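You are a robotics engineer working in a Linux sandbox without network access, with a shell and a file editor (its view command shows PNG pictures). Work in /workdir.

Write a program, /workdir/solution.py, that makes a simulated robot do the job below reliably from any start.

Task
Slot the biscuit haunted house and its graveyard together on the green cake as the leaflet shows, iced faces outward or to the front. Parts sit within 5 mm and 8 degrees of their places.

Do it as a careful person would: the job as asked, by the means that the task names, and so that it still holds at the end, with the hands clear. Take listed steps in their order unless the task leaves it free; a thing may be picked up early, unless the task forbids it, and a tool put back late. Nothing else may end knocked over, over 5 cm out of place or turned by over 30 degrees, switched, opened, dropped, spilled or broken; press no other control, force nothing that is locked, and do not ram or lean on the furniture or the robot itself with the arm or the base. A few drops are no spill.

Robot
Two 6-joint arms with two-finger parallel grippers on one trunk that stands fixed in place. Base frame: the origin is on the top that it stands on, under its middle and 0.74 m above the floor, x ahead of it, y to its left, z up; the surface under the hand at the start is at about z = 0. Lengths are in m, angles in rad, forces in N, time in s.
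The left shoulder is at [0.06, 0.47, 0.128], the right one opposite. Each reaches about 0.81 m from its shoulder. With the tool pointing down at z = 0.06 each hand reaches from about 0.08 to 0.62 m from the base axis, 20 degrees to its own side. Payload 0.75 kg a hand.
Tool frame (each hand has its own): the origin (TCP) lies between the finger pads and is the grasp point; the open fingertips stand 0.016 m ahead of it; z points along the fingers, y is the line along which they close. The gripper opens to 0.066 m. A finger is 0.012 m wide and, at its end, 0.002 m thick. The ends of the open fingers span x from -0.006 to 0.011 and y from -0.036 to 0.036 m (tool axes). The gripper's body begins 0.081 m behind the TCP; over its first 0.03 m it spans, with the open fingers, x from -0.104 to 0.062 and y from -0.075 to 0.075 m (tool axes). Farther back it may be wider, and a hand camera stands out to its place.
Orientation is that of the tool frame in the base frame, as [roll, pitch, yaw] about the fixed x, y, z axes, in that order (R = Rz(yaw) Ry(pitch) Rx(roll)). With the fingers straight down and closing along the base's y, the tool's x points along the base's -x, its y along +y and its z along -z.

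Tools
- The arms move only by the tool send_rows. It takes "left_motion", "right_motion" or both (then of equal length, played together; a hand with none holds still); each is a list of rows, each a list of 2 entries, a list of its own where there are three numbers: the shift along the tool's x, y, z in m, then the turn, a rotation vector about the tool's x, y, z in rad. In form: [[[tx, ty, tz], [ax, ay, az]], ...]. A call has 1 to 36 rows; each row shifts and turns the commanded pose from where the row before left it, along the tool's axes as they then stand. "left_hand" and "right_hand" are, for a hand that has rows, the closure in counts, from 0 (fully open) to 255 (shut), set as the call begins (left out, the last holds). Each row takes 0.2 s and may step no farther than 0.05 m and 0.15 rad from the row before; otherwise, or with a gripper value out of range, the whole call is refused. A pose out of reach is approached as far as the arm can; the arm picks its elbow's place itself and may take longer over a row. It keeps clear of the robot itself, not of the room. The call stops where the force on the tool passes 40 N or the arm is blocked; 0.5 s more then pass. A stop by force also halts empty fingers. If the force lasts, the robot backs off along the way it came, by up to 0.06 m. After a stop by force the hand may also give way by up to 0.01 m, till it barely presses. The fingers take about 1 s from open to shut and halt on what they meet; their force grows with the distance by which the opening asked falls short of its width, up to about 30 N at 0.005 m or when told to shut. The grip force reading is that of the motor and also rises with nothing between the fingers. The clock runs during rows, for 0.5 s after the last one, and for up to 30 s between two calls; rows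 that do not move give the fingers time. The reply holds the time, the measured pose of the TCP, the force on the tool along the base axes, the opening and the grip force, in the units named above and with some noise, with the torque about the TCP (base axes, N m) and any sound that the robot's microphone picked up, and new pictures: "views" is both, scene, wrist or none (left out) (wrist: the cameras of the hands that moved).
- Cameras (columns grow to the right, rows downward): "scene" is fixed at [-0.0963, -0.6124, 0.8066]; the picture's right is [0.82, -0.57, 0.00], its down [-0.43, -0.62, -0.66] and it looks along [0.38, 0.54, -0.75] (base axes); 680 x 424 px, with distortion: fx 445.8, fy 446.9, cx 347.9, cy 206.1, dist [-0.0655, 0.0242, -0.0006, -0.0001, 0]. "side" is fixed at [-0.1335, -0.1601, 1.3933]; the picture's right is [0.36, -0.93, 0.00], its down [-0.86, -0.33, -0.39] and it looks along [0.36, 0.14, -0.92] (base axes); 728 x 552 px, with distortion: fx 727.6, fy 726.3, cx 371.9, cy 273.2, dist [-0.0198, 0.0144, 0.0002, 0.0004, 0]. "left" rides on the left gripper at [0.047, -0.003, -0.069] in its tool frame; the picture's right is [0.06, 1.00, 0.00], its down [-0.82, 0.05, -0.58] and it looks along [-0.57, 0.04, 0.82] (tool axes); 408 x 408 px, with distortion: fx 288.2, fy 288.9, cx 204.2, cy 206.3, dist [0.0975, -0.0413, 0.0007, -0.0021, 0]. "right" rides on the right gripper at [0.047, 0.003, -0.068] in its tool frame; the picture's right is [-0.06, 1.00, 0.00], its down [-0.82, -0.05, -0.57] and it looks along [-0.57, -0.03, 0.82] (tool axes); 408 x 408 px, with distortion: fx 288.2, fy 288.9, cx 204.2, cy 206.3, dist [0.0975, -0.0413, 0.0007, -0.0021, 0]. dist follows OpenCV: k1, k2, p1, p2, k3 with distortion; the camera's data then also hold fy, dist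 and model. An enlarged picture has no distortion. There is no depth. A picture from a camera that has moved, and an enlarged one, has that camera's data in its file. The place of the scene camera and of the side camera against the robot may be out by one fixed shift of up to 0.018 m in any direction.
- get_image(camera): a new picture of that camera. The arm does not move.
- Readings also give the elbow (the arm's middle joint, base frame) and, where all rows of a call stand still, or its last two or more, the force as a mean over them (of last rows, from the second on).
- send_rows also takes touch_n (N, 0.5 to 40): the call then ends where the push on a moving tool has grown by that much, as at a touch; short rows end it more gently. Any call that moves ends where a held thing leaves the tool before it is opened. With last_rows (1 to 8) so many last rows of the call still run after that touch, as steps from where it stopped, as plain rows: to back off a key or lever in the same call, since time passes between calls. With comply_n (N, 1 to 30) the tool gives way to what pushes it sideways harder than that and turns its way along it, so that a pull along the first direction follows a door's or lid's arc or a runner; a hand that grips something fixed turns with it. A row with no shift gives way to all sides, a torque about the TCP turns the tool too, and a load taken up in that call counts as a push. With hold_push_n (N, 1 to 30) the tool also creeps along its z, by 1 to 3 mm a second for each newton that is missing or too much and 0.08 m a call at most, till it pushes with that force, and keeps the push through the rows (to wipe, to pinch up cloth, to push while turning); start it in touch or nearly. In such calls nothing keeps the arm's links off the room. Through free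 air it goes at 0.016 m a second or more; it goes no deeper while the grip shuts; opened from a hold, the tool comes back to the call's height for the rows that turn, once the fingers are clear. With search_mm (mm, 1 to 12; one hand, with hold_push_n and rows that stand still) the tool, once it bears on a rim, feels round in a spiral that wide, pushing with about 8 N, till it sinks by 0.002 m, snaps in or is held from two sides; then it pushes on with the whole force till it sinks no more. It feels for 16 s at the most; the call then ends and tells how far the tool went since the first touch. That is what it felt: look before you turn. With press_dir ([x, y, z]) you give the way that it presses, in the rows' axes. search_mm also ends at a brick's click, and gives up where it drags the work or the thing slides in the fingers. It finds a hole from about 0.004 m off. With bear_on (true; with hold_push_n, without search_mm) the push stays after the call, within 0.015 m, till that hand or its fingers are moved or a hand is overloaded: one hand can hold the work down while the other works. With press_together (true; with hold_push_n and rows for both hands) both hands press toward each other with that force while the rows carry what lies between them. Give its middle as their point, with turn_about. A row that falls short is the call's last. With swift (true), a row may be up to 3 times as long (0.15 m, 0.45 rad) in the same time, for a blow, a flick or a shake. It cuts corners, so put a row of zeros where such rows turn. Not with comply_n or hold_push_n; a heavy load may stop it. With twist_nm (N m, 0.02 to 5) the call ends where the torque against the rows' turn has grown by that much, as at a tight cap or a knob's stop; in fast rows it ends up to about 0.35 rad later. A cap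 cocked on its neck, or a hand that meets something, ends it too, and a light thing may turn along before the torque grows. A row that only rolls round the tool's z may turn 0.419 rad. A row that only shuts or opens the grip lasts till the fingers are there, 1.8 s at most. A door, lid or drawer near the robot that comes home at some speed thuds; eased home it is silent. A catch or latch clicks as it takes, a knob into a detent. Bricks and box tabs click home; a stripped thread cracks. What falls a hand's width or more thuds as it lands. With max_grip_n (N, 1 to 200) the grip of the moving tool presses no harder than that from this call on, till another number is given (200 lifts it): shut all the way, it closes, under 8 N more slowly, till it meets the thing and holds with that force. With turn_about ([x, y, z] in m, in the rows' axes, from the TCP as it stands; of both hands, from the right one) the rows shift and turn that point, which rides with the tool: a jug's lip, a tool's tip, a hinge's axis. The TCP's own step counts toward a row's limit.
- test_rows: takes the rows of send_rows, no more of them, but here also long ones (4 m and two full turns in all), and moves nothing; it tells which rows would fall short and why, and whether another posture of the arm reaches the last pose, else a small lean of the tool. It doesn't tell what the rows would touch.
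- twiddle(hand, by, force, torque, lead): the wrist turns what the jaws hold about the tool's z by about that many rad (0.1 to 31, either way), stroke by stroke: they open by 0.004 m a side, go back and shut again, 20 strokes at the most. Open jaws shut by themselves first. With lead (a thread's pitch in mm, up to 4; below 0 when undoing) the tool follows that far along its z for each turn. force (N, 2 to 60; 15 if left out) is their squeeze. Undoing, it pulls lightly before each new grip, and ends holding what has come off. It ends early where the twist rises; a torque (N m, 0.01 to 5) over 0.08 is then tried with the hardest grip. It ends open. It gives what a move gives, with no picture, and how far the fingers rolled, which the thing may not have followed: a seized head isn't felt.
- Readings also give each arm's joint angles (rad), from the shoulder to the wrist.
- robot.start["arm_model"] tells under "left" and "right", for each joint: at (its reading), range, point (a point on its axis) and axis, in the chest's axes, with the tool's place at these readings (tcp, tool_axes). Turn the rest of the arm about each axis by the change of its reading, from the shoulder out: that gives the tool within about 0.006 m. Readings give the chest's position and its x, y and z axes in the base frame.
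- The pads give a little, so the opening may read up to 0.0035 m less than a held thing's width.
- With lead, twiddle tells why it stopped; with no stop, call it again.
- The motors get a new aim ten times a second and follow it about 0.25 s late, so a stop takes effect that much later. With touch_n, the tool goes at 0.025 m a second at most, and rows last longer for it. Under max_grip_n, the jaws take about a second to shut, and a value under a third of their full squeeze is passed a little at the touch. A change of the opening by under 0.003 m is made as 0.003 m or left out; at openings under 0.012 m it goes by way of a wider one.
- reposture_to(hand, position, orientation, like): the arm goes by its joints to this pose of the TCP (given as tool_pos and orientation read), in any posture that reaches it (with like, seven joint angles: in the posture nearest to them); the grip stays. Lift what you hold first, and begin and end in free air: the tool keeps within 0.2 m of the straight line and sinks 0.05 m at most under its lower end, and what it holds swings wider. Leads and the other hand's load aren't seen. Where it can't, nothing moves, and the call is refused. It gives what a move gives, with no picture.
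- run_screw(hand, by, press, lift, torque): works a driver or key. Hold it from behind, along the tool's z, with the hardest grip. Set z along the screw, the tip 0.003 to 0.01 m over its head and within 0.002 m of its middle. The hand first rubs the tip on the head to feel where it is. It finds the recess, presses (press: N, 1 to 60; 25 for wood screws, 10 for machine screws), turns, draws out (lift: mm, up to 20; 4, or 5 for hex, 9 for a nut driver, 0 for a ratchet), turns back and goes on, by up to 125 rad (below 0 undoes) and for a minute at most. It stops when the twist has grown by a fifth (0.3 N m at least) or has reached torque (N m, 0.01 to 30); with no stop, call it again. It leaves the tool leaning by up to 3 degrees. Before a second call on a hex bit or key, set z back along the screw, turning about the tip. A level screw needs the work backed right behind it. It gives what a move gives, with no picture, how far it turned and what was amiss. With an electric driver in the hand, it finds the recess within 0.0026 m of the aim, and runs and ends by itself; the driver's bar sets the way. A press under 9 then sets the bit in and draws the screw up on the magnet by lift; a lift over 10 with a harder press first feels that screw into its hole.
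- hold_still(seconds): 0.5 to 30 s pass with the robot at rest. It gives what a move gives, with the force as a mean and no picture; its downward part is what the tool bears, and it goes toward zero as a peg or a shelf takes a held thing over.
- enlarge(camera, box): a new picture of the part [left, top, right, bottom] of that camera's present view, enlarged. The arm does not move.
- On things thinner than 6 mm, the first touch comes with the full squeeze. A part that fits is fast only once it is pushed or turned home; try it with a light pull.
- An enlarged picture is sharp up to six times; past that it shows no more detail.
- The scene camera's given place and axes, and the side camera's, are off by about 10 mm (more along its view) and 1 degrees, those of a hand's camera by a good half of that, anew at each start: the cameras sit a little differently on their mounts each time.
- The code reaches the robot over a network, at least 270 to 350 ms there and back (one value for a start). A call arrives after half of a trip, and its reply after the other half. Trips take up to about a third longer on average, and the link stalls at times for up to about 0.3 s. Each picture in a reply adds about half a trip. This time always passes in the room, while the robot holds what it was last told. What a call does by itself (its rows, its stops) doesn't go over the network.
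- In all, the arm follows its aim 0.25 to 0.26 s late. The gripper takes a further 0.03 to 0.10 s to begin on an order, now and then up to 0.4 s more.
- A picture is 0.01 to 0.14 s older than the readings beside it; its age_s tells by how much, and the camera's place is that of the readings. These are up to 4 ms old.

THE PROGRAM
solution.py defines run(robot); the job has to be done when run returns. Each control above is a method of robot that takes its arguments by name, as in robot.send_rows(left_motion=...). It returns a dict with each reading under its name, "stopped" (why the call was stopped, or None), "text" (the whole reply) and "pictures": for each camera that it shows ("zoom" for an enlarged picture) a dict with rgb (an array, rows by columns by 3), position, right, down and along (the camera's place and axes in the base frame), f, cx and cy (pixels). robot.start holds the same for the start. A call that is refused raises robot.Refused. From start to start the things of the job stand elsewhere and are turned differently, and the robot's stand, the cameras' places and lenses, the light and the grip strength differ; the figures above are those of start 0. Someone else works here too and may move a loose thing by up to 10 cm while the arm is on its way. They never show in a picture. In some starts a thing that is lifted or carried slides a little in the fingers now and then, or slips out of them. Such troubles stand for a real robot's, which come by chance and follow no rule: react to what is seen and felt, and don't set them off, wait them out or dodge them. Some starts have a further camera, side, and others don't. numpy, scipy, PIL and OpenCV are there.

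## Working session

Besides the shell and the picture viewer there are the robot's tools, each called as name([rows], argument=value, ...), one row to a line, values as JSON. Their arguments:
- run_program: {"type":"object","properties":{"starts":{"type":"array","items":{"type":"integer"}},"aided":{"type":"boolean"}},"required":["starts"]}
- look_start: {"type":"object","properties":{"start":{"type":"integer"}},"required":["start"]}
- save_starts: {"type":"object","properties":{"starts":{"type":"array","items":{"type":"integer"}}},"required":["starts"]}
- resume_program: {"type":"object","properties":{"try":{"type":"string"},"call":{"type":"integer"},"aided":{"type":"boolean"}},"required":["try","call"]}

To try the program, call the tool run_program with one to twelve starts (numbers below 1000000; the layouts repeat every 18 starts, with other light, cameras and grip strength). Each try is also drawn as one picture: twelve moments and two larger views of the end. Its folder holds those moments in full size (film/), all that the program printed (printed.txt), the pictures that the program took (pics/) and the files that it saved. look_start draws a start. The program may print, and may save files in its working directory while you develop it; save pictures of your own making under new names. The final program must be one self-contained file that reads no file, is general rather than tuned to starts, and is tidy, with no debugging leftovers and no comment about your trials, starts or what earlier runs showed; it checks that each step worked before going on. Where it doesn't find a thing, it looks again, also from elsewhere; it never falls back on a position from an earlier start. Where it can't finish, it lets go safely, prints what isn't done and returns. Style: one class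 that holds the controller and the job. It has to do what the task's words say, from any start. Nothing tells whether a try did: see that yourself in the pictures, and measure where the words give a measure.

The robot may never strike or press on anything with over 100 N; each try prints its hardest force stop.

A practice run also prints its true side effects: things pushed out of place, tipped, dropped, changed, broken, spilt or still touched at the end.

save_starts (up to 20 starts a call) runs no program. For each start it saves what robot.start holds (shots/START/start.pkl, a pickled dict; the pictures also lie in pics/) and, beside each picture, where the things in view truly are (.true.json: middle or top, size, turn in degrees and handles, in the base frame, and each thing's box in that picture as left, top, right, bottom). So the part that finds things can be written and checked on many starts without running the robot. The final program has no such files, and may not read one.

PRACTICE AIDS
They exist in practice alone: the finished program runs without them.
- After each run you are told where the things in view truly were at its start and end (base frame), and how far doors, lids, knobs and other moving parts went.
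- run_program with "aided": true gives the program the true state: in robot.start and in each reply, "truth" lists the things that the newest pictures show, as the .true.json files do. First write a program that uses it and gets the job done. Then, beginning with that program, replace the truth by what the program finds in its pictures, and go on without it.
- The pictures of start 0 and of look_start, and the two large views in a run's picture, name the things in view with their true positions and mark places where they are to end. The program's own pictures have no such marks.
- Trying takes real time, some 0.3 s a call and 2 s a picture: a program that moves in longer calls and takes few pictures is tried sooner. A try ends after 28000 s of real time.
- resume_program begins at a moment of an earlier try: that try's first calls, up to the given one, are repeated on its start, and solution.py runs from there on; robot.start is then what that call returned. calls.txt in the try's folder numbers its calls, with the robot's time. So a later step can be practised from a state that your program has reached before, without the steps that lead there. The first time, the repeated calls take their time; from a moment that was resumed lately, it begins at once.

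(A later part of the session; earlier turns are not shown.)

resume_program(try="064_start54010", call=1133)

```text
start 54010: the program ran to its end; ended at 2549 s after 2 calls; force stops 0; side effects: none; picture: runs/069_start54010/film.png
truly, at the start (base frame, m): gingerbread house front middle [0.43, 0.385, 0.078], turned -81.0 degrees; gingerbread side wall middle [0.272, 0.422, 0.047], turned -81.0 degrees; gingerbread side wall middle [0.291, 0.3, 0.047], turned -81.0 degrees; split tree biscuit middle [0.346, 0.432, 0.057], turned -81.0 degrees; pointed tree biscuit middle [0.365, 0.314, 0.055], turned -81.0 degrees; ghost biscuit middle [0.227, 0.259, 0.041], turned -81.0 degrees; gravestone biscuit middle [0.197, 0.445, 0.035], turned -81.0 degrees; gravestone biscuit middle [0.207, 0.384, 0.035], turned -81.0 degrees; gravestone biscuit middle [0.217, 0.322, 0.035], turned -81.0 degrees; plain gingerbread gable middle [0.474, -0.35, 0.078], turned -87.0 degrees; bat biscuit middle [0.309, -0.359, 0.041], turned -87.0 degrees; roof biscuit middle [0.364, -0.356, 0.053], turned -87.0 degrees; roof biscuit middle [0.419, -0.353, 0.053], turned -87.0 degrees; sugar pumpkin middle [0.097, -0.108, 0.023], turned -31.0 degrees; fence biscuit middle [0.249, -0.277, 0.032], turned -87.0 degrees; fence biscuit middle [0.255, -0.37, 0.032], turned -87.0 degrees
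truly, at the end (base frame, m): gingerbread house front middle [0.28, 0.045, 0.078], turned -90.0 degrees; gingerbread side wall middle [0.33, -0.003, 0.047], turned 0.0 degrees; split tree biscuit middle [0.342, -0.1, 0.057], turned -90.0 degrees; pointed tree biscuit middle [0.342, -0.099, 0.071], turned -180.0 degrees; ghost biscuit middle [0.238, 0.1, 0.041], turned -91.0 degrees; gravestone biscuit middle [0.26, -0.062, 0.035], turned -90.0 degrees; gravestone biscuit middle [0.26, -0.122, 0.035], turned -89.0 degrees; gravestone biscuit middle [0.208, -0.095, 0.035], turned -90.0 degrees; plain gingerbread gable middle [0.38, 0.045, 0.078], turned -90.0 degrees; bat biscuit middle [0.33, 0.045, 0.161], turned 0.0 degrees; roof biscuit middle [0.33, 0.005, 0.116], turned 0.0 degrees; roof biscuit middle [0.329, 0.084, 0.116], turned 180.0 degrees; sugar pumpkin middle [0.236, -0.005, 0.029], turned -70.0 degrees; fence biscuit middle [0.25, -0.277, 0.032], turned -87.0 degrees; fence biscuit middle [0.168, -0.007, 0.02], turned -138.0 degrees; cake base middle [0.29, 0.0, 0.011], turned -90.0 degrees
start                      t 2545.9 left 10.3/0.0 right 5.7/4.2 None
left 232 lim 6             t 2547.6 left 6.7/0.1 right 6.3/0.1 None
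hold                       t 2549.0 left 6.7/0.1 right 6.3/0.1 None
```

```bash
cd /workdir/dev; python final.py; wc -l /workdir/solution.py; grep -n "def " src/q_steps.py
```

```text
2013 lines; long: []
2013 /workdir/solution.py
4:    def outline_points(self, part, T):
7:    def close_on_round(self, arm, part):
21:    def ready_fingers(self, arm, part):
41:    def close_on(self, arm, part):
58:    def check_grip(self, arm, views, spread, afresh=False):
73:    def pinch(self, arm, part, grip):
92:    def let_go(self, arm):
100:    def go_back(self, arm):
104:    def take(self, arm, part, grip):
132:    def hand_over(self, giver, meeting, grip):
148:    def face(self, part, T):
151:    def post_watcher(self, arm, place, goal):
174:    def lower(self, arm, place, goal, around):
179:        def at(lift):
182:        def bring(lift, within, step=8 * MM):
186:        def height():
189:        def engaged():
192:        def shifting():
229:    def put(self, arm, place, choice):
248:    def sits(self, part, goal, views):
260:    def look_for(self, part, place):
280:    def set_down(self, arm):
300:    def draw_rack(self, arm, by):
332:    def make_way(self, kind):
340:    def recover(self):
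350:    def carry(self, part, place):
366:    def fill(self, place):
384:    def choose(self, place):
396:    def insist(self, step, *arguments):
406:    def prepare(self):
419:    def free_hands(self):
430:    def build(self):
```

```bash
cd /workdir/dev; cat src/q_steps.py
```

```text
    # ------------------------------------------------------------ handling a part

    def outline_points(self, part, T):
        return apply(T, part.shape.marks)

    def close_on_round(self, arm, part):
        """Shuts the fingers gently on the pumpkin. If the other hand holds it off their middle,
        one finger meets it first; the other hand then has to give way."""
        self.ask_fingers(arm, 36 * MM)
        for force in (GENTLE_GRIP, 6, 6):
            self.ask_fingers(arm, 0, force)
            self.send(arm, [arm.aim] * 6)
            self.note("closed", part.kind, force, arm.gap * 1e3, arm.squeeze)
            if 20 * MM < arm.gap < 28.5 * MM:
                return self.ask_fingers(arm, 0, GENTLE_GRIP)
            if self.holder(part):
                self.ask_fingers(self.holder(part), 0, 1)
        raise RuntimeError("the fingers did not close on it")

    def ready_fingers(self, arm, part):
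        """Opens the fingers for a part. They move by whole millimetres, and the fraction that is
        left over has to be about that of the run-up. It changes with a stroke from wide open or,
        less freely, with one to under ten. It is read at several openings, as readings are coarse."""
        solids = self.surroundings() + self.loaded_body(self.other(arm))
        roomy = self.room(arm, arm.joints[None], solids, WIDE_OPEN)[0] > 4 * MM
        run_up, within = (RUN_UP, 0.16) if roomy else (RUN_UP - 0.15 * MM, 0.3)
        for _ in range(0 if part.shape.round else 16):
            turns = 0
            for gap, slack in ((14.5, 0.18), (18.5, 0.09), (21.5, 0)):
                self.ask_fingers(arm, gap * MM)
                turns += np.exp(2j * math.pi * (arm.gap - run_up) / MM)
                if abs(np.angle(turns)) > 2 * math.pi * (within + slack):
                    break
            else:
                self.note("phase", _, run_up * 1e3 + np.angle(turns) / 2 / math.pi, roomy)
                return
            self.ask_fingers(arm, WIDE_OPEN if roomy else 8.2 * MM, GENTLE_GRIP)
        self.set_fingers(arm, self.opening(part))

    def close_on(self, arm, part):
        """Pinches a biscuit lightly. Fingers that meet it at speed dent it, so they are first set to
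        a narrow run-up, from which one short, slow stroke ends just on it."""
        enough = SURE_GRIP + 60 * part.shape.area
        for attempt in range(3):
            if attempt:
                self.ready_fingers(arm, part)
            self.ask_fingers(arm, RUN_UP)
            self.note("run-up", arm.gap * 1e3)
            self.ask_fingers(arm, arm.gap - PINCH_STROKE, GENTLE_GRIP)
            self.send(arm, [arm.aim] * 2, max_grip_n=200)
            self.note("closed", part.kind, arm.gap * 1e3, arm.squeeze)
            giver = self.holder(part)
            if arm.squeeze >= enough - 0.2 * attempt or (giver and giver.squeeze < min(arm.squeeze, 1)):
                return
        raise RuntimeError("the fingers did not close on it")

    def check_grip(self, arm, views, spread, afresh=False):
        """Measures how the load lies in the fingers, within a spread in the tool's axes; gives how
        far that was off. Afresh, it is expected to lie flat between them."""
        part, tool = arm.load, self.tool(arm)
        before = tool @ invert(arm.grip)
        if part.shape.round:
            spread = (2, 1, 2, 8, 12, 8) if afresh else (1, 0.5, 1, 3, 3, 3)
        prior = tool @ invert(squared(arm.grip)) if afresh and not part.shape.round else None
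        fit = self.fit_part(part, views, before, spread, tool @ pose(PINCH), prior)
        if (fit.count < 25 and afresh) or (fit.count > 8 and fit.support < 0.4):
            raise RuntimeError("it is not to be seen in the fingers")
        arm.grip = invert(fit.pose) @ tool
        self.note("grip", arm.squeeze, untwist(invert(pose(PINCH)) @ invert(arm.grip) @ squared(arm.grip) @ pose(PINCH))[[1, 3, 5]] * (1e3, 1 / DEG, 1 / DEG))
        return length(self.outline_points(part, fit.pose) - self.outline_points(part, before)).max()

    def pinch(self, arm, part, grip):
        """Goes in from the drawn-back pose and shuts the fingers lightly on the part."""
        at = self.where(part)
        goal, start = at @ grip, drawn_back(at @ grip, way_out(part.shape, grip))
        self.settle(arm, start, pose(PINCH), (3, 2, 4, 25, 25, 25), 3)
        arm.way_back = start
        if arm.gap < 18 * MM:
            near = drawn_back(start, -10 * MM)
            self.slide(arm, near)
            self.settle(arm, near, pose(PINCH), (2, 1, 1.5, 15, 20, 15), 5)
        self.slide(arm, goal)
        self.settle(arm, goal, pose(PINCH), (1.3, 0.6, 1.3, 15, 20, 15), 6)
        grip = invert(at) @ self.tool(arm)
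        if part.shape.round:
            self.close_on_round(arm, part)
            return grip
        self.close_on(arm, part)
        return squared(grip)

    def let_go(self, arm):
        """Opens the fingers and draws them off the part."""
        part = arm.load
        part.pose, arm.way_back = self.where(part), drawn_back(self.tool(arm), way_out(part.shape, arm.grip))
        arm.load = None
        self.set_fingers(arm, self.opening(part, True))
        self.go_back(arm)

    def go_back(self, arm):
        goal, arm.way_back = arm.way_back, None
        self.slide(arm, goal)

    def take(self, arm, part, grip):
        """Picks a part up, after a last look from close by. The shoulder and the elbow lag as they
        turn back to lift, so they are led further; else the part would be levered in its slot."""
        self.ready_fingers(arm, part)
        self.travel(arm, self.joints(arm, drawn_back(part.pose @ grip, way_out(part.shape, grip))))
        view = self.look(arm)
        there = not part.rack or self.fit_rack(part.rack, view, self.racks[part.rack], 0.38, part)
        spread = (1.5, 1.5, 1.5, 2, 1, 2) if part.shape.round else (0.7, 0.5, 1.0, 3, 1, 0.5)
        fit = self.fit_part(part, [view], part.pose, spread)
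        if fit.support < 0.4 or not there:
            if part.rack:
                self.find_rack(part.rack)
            else:
                part.last, part.pose = part.pose, None
            raise RuntimeError("it is not where it was")
        part.pose = fit.pose
        arm.grip, arm.load = self.pinch(arm, part, grip), part
        T, rack, part.rack, arm.way_back = self.tool(arm), part.rack, None, None
        arm.aim = arm.aim + LIFT_LAG
        try:
            self.slide(arm, shifted(T, 20 * MM * Z), step=6 * MM)
            self.slide(arm, shifted(T, 50 * MM * Z))
        except Slipped:
            self.let_go(arm)
            part.pose, part.rack = fit.pose, rack
            raise
        self.note("lifted", arm.gap * 1e3, arm.squeeze)

    def hand_over(self, giver, meeting, grip):
        """Passes the load to the other hand, which takes it with this grip."""
        part, taker = giver.load, self.other(giver)
        self.travel(giver, self.joints(giver, meeting @ giver.grip))
        points = self.outline_points(part, self.where(part))
        views = self.two_looks(taker, [points], self.loaded_body(giver), self.face(part, meeting), steep=(0, 60))
        self.check_grip(giver, views, (3, 1.5, 3, 3, 10, 1), afresh=True)
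        goal, gap = self.where(part) @ grip, self.opening(part)
        if not np.isfinite(self.strain(taker, [goal[None]], [0], gap, self.body(giver, gap=gap), 0)[0]):
            raise RuntimeError("the hands would meet")
        self.ready_fingers(taker, part)
        self.travel(taker, self.joints(taker, drawn_back(goal, way_out(part.shape, grip))), make_room=False)
        taker.grip = self.pinch(taker, part, grip)
        taker.load, taker.way_back = part, None
        self.let_go(giver)

    def face(self, part, T):
        return None if part.shape.round else T[:3, 2]

    def post_watcher(self, arm, place, goal):
        """Measures the load and what will carry it, and leaves the free hand where it sees the load
        go into its place. Gives the points to watch."""
        part = arm.load
        mouth = self.above(arm, place, goal, place.mouth + 3 * MM)
        tools = [mouth @ arm.grip, goal @ place.release @ arm.grip]
        tools.append(drawn_back(tools[-1], way_out(part.shape, arm.grip)))
        later = [(part.shape, mouth)]
        later += [solid for T in tools for solid in self.body(arm, self.joints(arm, T), self.opening(part))]
        edges = apply(self.cake, CAKE.edges[:, :3])
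        nearby = edges[np.argsort(length(edges - goal[:3, 3]))[:120:6]] + 2 * MM * Z
        points = [self.outline_points(part, mouth), nearby, self.outline_points(part, self.where(part))]
        views = self.two_looks(self.other(arm), points, self.body(arm), self.face(part, goal), later)
        if all([self.true_up(view).astray for view in views]):
            self.follow_cake(self.other(arm))
            raise RuntimeError("the cake is not where it was")
        for carrier in self.parts:
            if carrier.kind in place.on:
                meant, spread = self.cake @ carrier.place.poses[0], (0.3, 0.3, 0.3, 0.7, 0.3, 0.2)
                carrier.pose = self.fit_part(carrier, views, carrier.pose, spread, prior=meant).pose
        self.check_grip(arm, views, (3, 0.5, 3, 3, 10, 0.7), afresh=True)
        return np.vstack([points[0], nearby, self.outline_points(part, goal)])

    def lower(self, arm, place, goal, around):
        """Lowers the load into its place, while the other hand's camera watches round some points.
        The last millimetres before it engages are left to the shoulder, which moves most surely."""
        part = arm.load

        def at(lift):
            return self.above(arm, place, goal, lift) @ arm.grip

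        def bring(lift, within, step=8 * MM):
            self.slide(arm, at(lift), step=step)
            self.settle(arm, at(lift), invert(arm.grip), within)

        def height():
            return (self.where(part) - goal @ place.release)[2, 3]

        def engaged():
            return height() + abs(self.where(part)[2, 0]) * part.shape.foot < place.mouth - 2.7 * MM

        def shifting():
            view = self.true_up(self.look(self.other(arm), around))
            return self.check_grip(arm, [view], (2, 0.25, 2, 0.5, 3, 0.3)) > 1.5 * MM

        arm.way_back = at(place.clear)
        bring(place.clear, (2, 4, 2, 20, 20, 20))
        if place.skew:
            self.slide(arm, at(place.mouth + 8 * MM))
            shifting()
            bring(place.mouth + 8 * MM, (0.6, 1.5, 0.9, 15, 20, 8))
        for _ in range(3):
            self.slide(arm, at(place.mouth + 4 * MM), step=6 * MM)
            if not shifting():
                break
        foot = invert(arm.grip)
        entry = self.joints(arm, at(place.mouth - 1.5 * MM))
        rise = np.eye(6)[1] / jacobian(entry + arm.errors[:6], foot[:3, 3])[2, 1]
        self.settle(arm, self.tool(arm, entry + 3.7 * MM * rise), foot, (0.4, 0.9, 0.4, 10, 8, 8))
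        for depth in (5.5 * MM, 7 * MM):
            drop = place.mouth - depth - height()
            self.follow(arm, [arm.joints + t * drop * rise for t in eased(4)])
            blocked = shifting()
            self.note("found", untwist(invert(goal @ place.release) @ self.where(part)) * 1e3)
            if blocked or engaged():
                break
        if not engaged():
            raise RuntimeError("it does not go in")
        for _ in range(3 + int(place.mouth / 0.02)):
            straight = part.shape.round or apart(self.where(part), goal @ place.release)[1] < 2 * DEG
            if straight and height() < 2.5 * MM:
                break
            bring(max(height() - 0.022, 1 * MM), (1.0, 1.0, 1.0, 15, 15, 15), 5 * MM)
            shifting()
            self.note("found", untwist(invert(goal @ place.release) @ self.where(part)) * 1e3)
        if not engaged():
            raise RuntimeError("it does not go in")

    def put(self, arm, place, choice):
        """Sets the load in its place, lets go, and checks that it sits there. One that slips out
        of the fingers just over its place may well have dropped into it."""
        part, goal, watcher = arm.load, self.goals(place)[choice], self.other(arm)
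        self.travel(arm, self.joints(arm, self.above(arm, place, goal, place.clear) @ arm.grip))
        around = self.post_watcher(arm, place, goal)
        goal = self.goals(place)[choice]
        if not np.isfinite(self.putting_cost(arm, part, place, goal, arm.grip[None], [0], -1.5 * MM)[0]):
            raise RuntimeError("it has shifted in the fingers")
        try:
            self.lower(arm, place, goal, around)
        except Slipped:
            if apart(self.where(part), goal)[0] > place.mouth + 10 * MM:
                raise
        self.let_go(arm)
        if not self.sits(part, goal, [self.look(watcher, around)]):
            part.last, part.pose = goal, None
            raise RuntimeError("it does not seem to sit right")

    def sits(self, part, goal, views):
        """Measures a part that has been let go; whether it is at its goal and not stuck above it."""
        views = [self.true_up(view) for view in views]
        fit = self.fit_part(part, views, goal, (1.5, 2, 0.5, 2, 1, 2))
        if fit.support < 0.6:
            stuck = self.fit_part(part, views, shifted(goal, 9 * MM * Z), (1.5, 3, 0.7, 3, 1, 4))
            fit = stuck if stuck.support > fit.support + 0.1 else fit
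        off, askew = apart(fit.pose, goal, part.shape.centre)
        self.note("PLACED", part.kind, fit.support, untwist(invert(goal) @ fit.pose) * np.repeat([1e3, 1 / DEG], 3))
        part.pose = fit.pose if fit.support > 0.45 else None
        return fit.support > 0.45 and off < 3.5 * MM and askew < 5 * DEG

    def look_for(self, part, place):
        """Looks for a lost part, first at its place from two sides; whether it sits there."""
        goal = min(self.goals(place), key=lambda T: apart(T, part.last)[1])
        arm = min(self.arms, key=lambda arm: length(arm.shoulder - goal[:3, 3]) + self.random.uniform(0, 0.3))
        part.pose = goal
        try:
            self.park(self.other(arm))
            points = [self.outline_points(part, goal)]
            views = self.two_looks(arm, points, self.body(self.other(arm)), self.face(part, goal))
        finally:
            part.pose = None
        if self.sits(part, goal, views):
            return True
        if part.shape.round:
            part.pose = None
            self.find_pumpkin(part)
        if part.pose is None:
            raise RuntimeError("it is nowhere to be seen")
        return False

    def set_down(self, arm):
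        """Lays a load that cannot be placed on a free spot of the table, as flat as the hand allows."""
        shape, count = arm.load.shape, 4000
        spots = self.random.uniform((0.1, -0.5, 0), (0.5, 0.5, 0), (count, 3))
        T = pose(spots, Rotation.random(count, self.random).as_matrix())
        balls = moved_balls(T, shape.balls)
        T[:, 2, 3] = 4 * MM - (balls[..., 2] - balls[..., 3]).min(axis=1)
        free = room_of(moved_balls(T, shape.balls), self.things()) > 0.03
        cost = np.where(free, 100 * apply(T, shape.centre)[:, 2], np.inf)
        low = T @ arm.grip
        stages = [low, shifted(low, 0.05 * Z), drawn_back(low, way_out(shape, arm.grip))]
        cost = self.strain(arm, stages, cost, self.opening(arm.load), self.surroundings())
        if not np.isfinite(cost.min()):
            raise RuntimeError("there is no room to lay it down")
        self.travel(arm, self.joints(arm, stages[1][cost.argmin()]))
        self.slide(arm, low[cost.argmin()], step=6 * MM)
        part = arm.load
        self.let_go(arm)
        part.last, part.pose = part.pose, None

    def draw_rack(self, arm, by):
        """Slides an arm's rack away from the robot, by the rim behind the gable's empty slot."""
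        gap, before = 22.5 * MM, self.racks[arm.name]
        grips = pose(RACK_RIM) @ spin(Z, np.array([90, -90]) * DEG) @ spin(Y, math.pi) @ pose(-PINCH)
        stages = [shifted(before @ grips, way) for way in (0.05 * Z, 0.015 * Z + by * X)]
        cost = self.strain(arm, stages, np.zeros(2), gap, self.surroundings())
        if not np.isfinite(cost.min()):
            raise RuntimeError("its rack cannot be drawn away")
        self.set_fingers(arm, gap)
        self.travel(arm, self.joints(arm, stages[0][cost.argmin()]))
        if self.fit_rack(arm.name, self.look(arm), before, 0.38):
            goal = self.racks[arm.name] @ grips[cost.argmin()]
            arm.way_back = shifted(goal, 0.05 * Z)
            for lift in (11 * MM, 0):
                self.slide(arm, shifted(goal, lift * Z))
                self.settle(arm, shifted(goal, lift * Z), pose(PINCH), (3, 0.8, 1, 30, 30, 30), 4)
            self.ask_fingers(arm, 12 * MM, 15)
            self.send(arm, [arm.aim] * 3)
            self.note("rim", arm.gap * 1e3, arm.squeeze)
            if arm.gap > 14 * MM and arm.squeeze > 5:
                self.drawn.add(arm.name)
                arm.way_back = shifted(arm.way_back, by * X)
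                self.slide(arm, shifted(self.tool(arm), by * X), step=6 * MM)
            self.ask_fingers(arm, gap)
            self.go_back(arm)
        self.find_rack(arm.name)
        self.note("drawn", untwist(invert(before) @ self.racks[arm.name]) * 1e3)
        if arm.name not in self.drawn:
            raise RuntimeError("its rack was not gripped")

    # ------------------------------------------------------------ the job

    def make_way(self, kind):
        """Draws a rack off, once, if parts of this kind stand in it too near to the arm's base."""
        for arm in self.arms:
            near = min([length((part.pose[:3, 3] - arm.shoulder)[:2]) for part in self.parts
                        if part.kind == kind and part.rack == arm.name], default=np.inf)
            if near < CRAMPED and arm.name not in self.drawn and not arm.load:
                self.draw_rack(arm, min(CRAMPED + 15 * MM - near, 28 * MM))

    def recover(self):
        """After trouble: notes what has left the fingers, and backs out of tight spots."""
        for arm in self.arms:
            if arm.load and not self.feel_load(arm):
                arm.load.last, arm.load.pose, arm.load = self.where(arm.load), None, None
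            if arm.way_back is not None:
                if not arm.load:
                    self.set_fingers(arm, max(arm.gap, 22 * MM))
                self.go_back(arm)

    def carry(self, part, place):
        """Takes a part from wherever it is to a place."""
        if part.pose is None and self.look_for(part, place):
            return
        for _ in range(4):
            plan = self.best_plan(part, place)
            self.note("plan", part.kind, plan.cost, *([plan.arm.name, "handover" if plan.meeting is not None else "", apply(plan.grip, PINCH) * 1e3, plan.grip[:3, 2]] if np.isfinite(plan.cost) else []))
            if not np.isfinite(plan.cost):
                break
            if not self.holder(part):
                self.take(plan.arm, part, plan.grip)
            if plan.meeting is None:
                return self.put(plan.arm, place, plan.goal)
            self.hand_over(plan.arm, plan.meeting, plan.second)
        raise RuntimeError("no grip takes it there")

    def fill(self, place):
        """Brings a part of the right kind to a place, trying again after trouble; whether it did."""
        part = None
        for attempt in range(12):
            try:
                self.recover()
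                if attempt < 3:
                    self.make_way(place.kind)
                if part is None or part.rack:
                    part = self.choose(place)
                self.carry(part, place)
                part.place = place
                return True
            except self.troubles as trouble:
                self.note("TROUBLE", place.kind, trouble)
                self.tell(f"{place.kind}: {trouble}")
        return False

    def choose(self, place):
        """The part for a place that leaves the easiest ways for the others of its kind."""
        spare = [part for part in self.parts if part.kind == place.kind and not part.place]
        if len(spare) == 1:
            return spare[0]
        alike = [later for later in LEAFLET if later.kind == place.kind and later is not place]
        places = [place] + alike[1 - len(spare):]
        costs = np.array([[self.plan(part, later).cost for part in spare] for later in places])
        self.note("choose", costs.round(1).tolist())
        costs = np.vstack([np.minimum(costs[0], 1000), np.minimum(costs[1:], 25)])
        return spare[linear_sum_assignment(costs + self.random.uniform(0, 1, costs.shape))[1][0]]

    def insist(self, step, *arguments):
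        """Does a step of the preparation, trying twice more after trouble."""
        for _ in range(2):
            try:
                return step(*arguments)
            except self.troubles as trouble:
                self.note("TROUBLE", "preparing", trouble)
                self.tell(f"preparing: {trouble}")
        return step(*arguments)

    def prepare(self):
        """Calibrates the arms and finds the things of the job."""
        self.insist(self.learn_arms)
        for side in SEATS:
            self.insist(self.find_rack, side)
        pumpkin = self.parts[-1]
        pumpkin.last = self.racks["right"] @ pose(RACK.middle)
        self.insist(self.find_pumpkin, pumpkin)
        for arm in self.arms:
            self.insist(self.hone, arm)
        for side in SEATS:
            self.insist(self.find_rack, side)

    def free_hands(self):
        """Lets go of everything safely and takes both arms away from the work."""
        for arm in self.arms * 3:
            try:
                self.recover()
                if arm.load:
                    self.set_down(arm)
                self.park(arm)
            except self.troubles as trouble:
                self.tell(f"clearing the {arm.name} hand: {trouble}")

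    def build(self):
        """Does the job in the leaflet's order and tells what is left undone."""
        try:
            self.prepare()
            for place in LEAFLET:
                self.note("=====", place.kind)
                if not self.fill(place):
                    break
        except self.troubles as trouble:
            print(f"cannot begin: {trouble}")
        self.free_hands()
        undone = [part.kind for part in self.parts if not part.place]
        print("Not in place: " + ", ".join(undone) if undone else "The house and its graveyard are built.")
```

```bash
cd /workdir/dev; grep -n "def settle" -A48 src/m_motion.py; grep -n "def feel_load" -A32 src/*.py | cut -d- -f3-; cat t54.py
```

```text
152:    def settle(self, arm, goal, frame, within, tries=8):
153-        """Nudges the fewest joints, again and again, till a frame that rides with the tool is at
154-        its goal within so many mm along, and mrad about, its axes."""
155-        scale = np.array(within) * MM
156-        for attempt in range(tries + 1):
157-            F = self.tool(arm) @ frame
158-            miss = untwist(invert(F) @ goal @ frame) / scale
159-            if abs(miss).max() < 1 + 0.1 * attempt or attempt == tries:
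160-                self.note("settled", arm.name, attempt, miss * within)
161-                return
162-            J = np.kron(np.eye(2), F[:3, :3].T) @ jacobian(arm.joints + arm.errors[:6], frame[:3, 3]) / scale[:, None]
163-            A = J * JOINT_SETS[:, None]
164-            nudges = np.linalg.solve(A.swapaxes(1, 2) @ A + 400 * np.eye(6), (miss @ A)[..., None])[..., 0]
165-            risk = JOINT_SETS @ (((J * NUDGE_NOISE) ** 2).sum(axis=0) + 1e-3)
166-            self.follow(arm, [arm.joints + nudges[np.argmin(length(miss - nudges @ J.T) ** 2 + risk)]])
167-
168-    def ask_fingers(self, arm, gap, force=200):
169-        self.send(arm, [arm.aim], max_grip_n=force, **{arm.name + "_hand": int(round(255 * (1 - gap / WIDE_OPEN)))})
170-
171-    def set_fingers(self, arm, gap):
172-        if abs(gap - arm.gap) > 3 * MM:
173-            self.ask_fingers(arm, gap)
174-
175-    # ------------------------------------------------------------ arms: keeping clear
176-
177-    def things(self, *without):
178-        """The solids of the job that no hand holds."""
179-        solids = [(CAKE, self.cake)] + [(RACK, T) for T in self.racks.values()]
180-        return solids + [(part.shape, part.pose) for part in self.parts if part.pose is not None
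181-                         and not self.holder(part) and not any(part is other for other in without)]
182-
183-    def surroundings(self, *without):
184-        """All that stands still. Till a rack is found, its whole side is kept clear of."""
185-        solids = self.things(*without) + [(shape, self.scene @ T) for shape, T in ROOM] + POLE
186-        return solids + [(RACK_ZONES[side], self.scene) for side in SEATS if side not in self.racks]
187-
188-    def body(self, arm, q=None, gap=None):
189-        """The solids of an arm, now or at these joint readings."""
190-        upper, fore, tool = self.frames(arm, arm.joints if q is None else q)
191-        return ([(b, upper) for b in UPPER_BLOCKS] + [(b, fore) for b in FOREARM_BLOCKS]
192-                + hand_solids(tool, arm.gap if gap is None else gap))
193-
194-    def loaded_body(self, arm):
195-        return self.body(arm) + ([(arm.load.shape, self.where(arm.load))] if arm.load else [])
196-
197-    def base_room(self, arm, q, balls):
198-        """How far the hand is from the arm's base, which the robot guards by the joints' readings.
199-        Round a posture that it has declined, the room counts as smaller."""
200-        postures = np.vstack([q] + arm.barred)
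src/m_motion.py:81:    def feel_load(self, *arms):
        """Whether one of these hands holds something. A low reading is taken again, as it is noisy."""
        for _ in range(4):
            if max(arm.squeeze for arm in arms) > 0.4:
                return True
            reply = self.robot.hold_still(seconds=0.5)
            for arm in self.arms:
                self.read(arm, reply)
        return False

    def declined(self, arm, aims):
        """Asks the robot, before anything moves, which of these joint angles it cannot go through."""
        aims = aims[::-1][::1 + len(aims) // 36][::-1]
        reply = self.robot.test_rows(**{arm.name + "_motion": rows_through([arm.aim] + aims)})
        short = re.search(r"fall short: row (\d+)", reply["text"])
        self.note("barred", arm.name, aims[int(short[1]) - 1], reply["text"][28:110]) if short else 0
        return aims[int(short[1]) - 1] if short else None

    def send(self, arm, aims, alarms=15, **options):
        """Sends rows that lead the arm's aim through these joint angles. A light pinch can be
        taken for a lost one; the rows then go on, as long as the fingers still feel their load."""
        steps = [arm.aim]
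        for aim in aims:
            far, turned = apart(frames(steps[-1])[2], frames(aim)[2])
            count = 2 + int(max(far / 0.046, turned / 0.138, abs(aim - steps[-1]).max() / 0.16))
            steps += list(np.linspace(steps[-1], aim, count)[1:])
        rows = rows_through(steps)
        for first in range(0, len(rows), 36):
            reply = self.robot.send_rows(**{arm.name + "_motion": rows[first:first + 36]}, **options)
            for each in self.arms:
                self.read(each, reply)
            stop = reply["stopped"] or ("out of reach" if "out of reach" in reply["text"] else "")
            arm.aim = arm.joints if reply["stopped"] else steps[min(first + 36, len(rows))]
import glob,re,os
for d in sorted(glob.glob('/workdir/runs/06*_start*')):
    if not os.path.exists(d+'/read.txt'): continue
    L=[l.split() for l in open(d+'/read.txt')]
    for i,l in enumerate(L[1:-3],1):
        if l[3]!='-' and 228<=int(l[3])<=240:
            t,g=(4,5) if l[1]=='l' else (5,4)
            if float(L[i-1][g].split('/')[0])<8 and float(L[i-1][g].split('/')[1])>0.5:
                print(d[14:].ljust(16),l[0].rjust(4),l[1],l[3],'taker',*[x[t].ljust(8) for x in L[i-1:i+3]],'| giver',*[x[g].ljust(8) for x in L[i-1:i+3]])
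```

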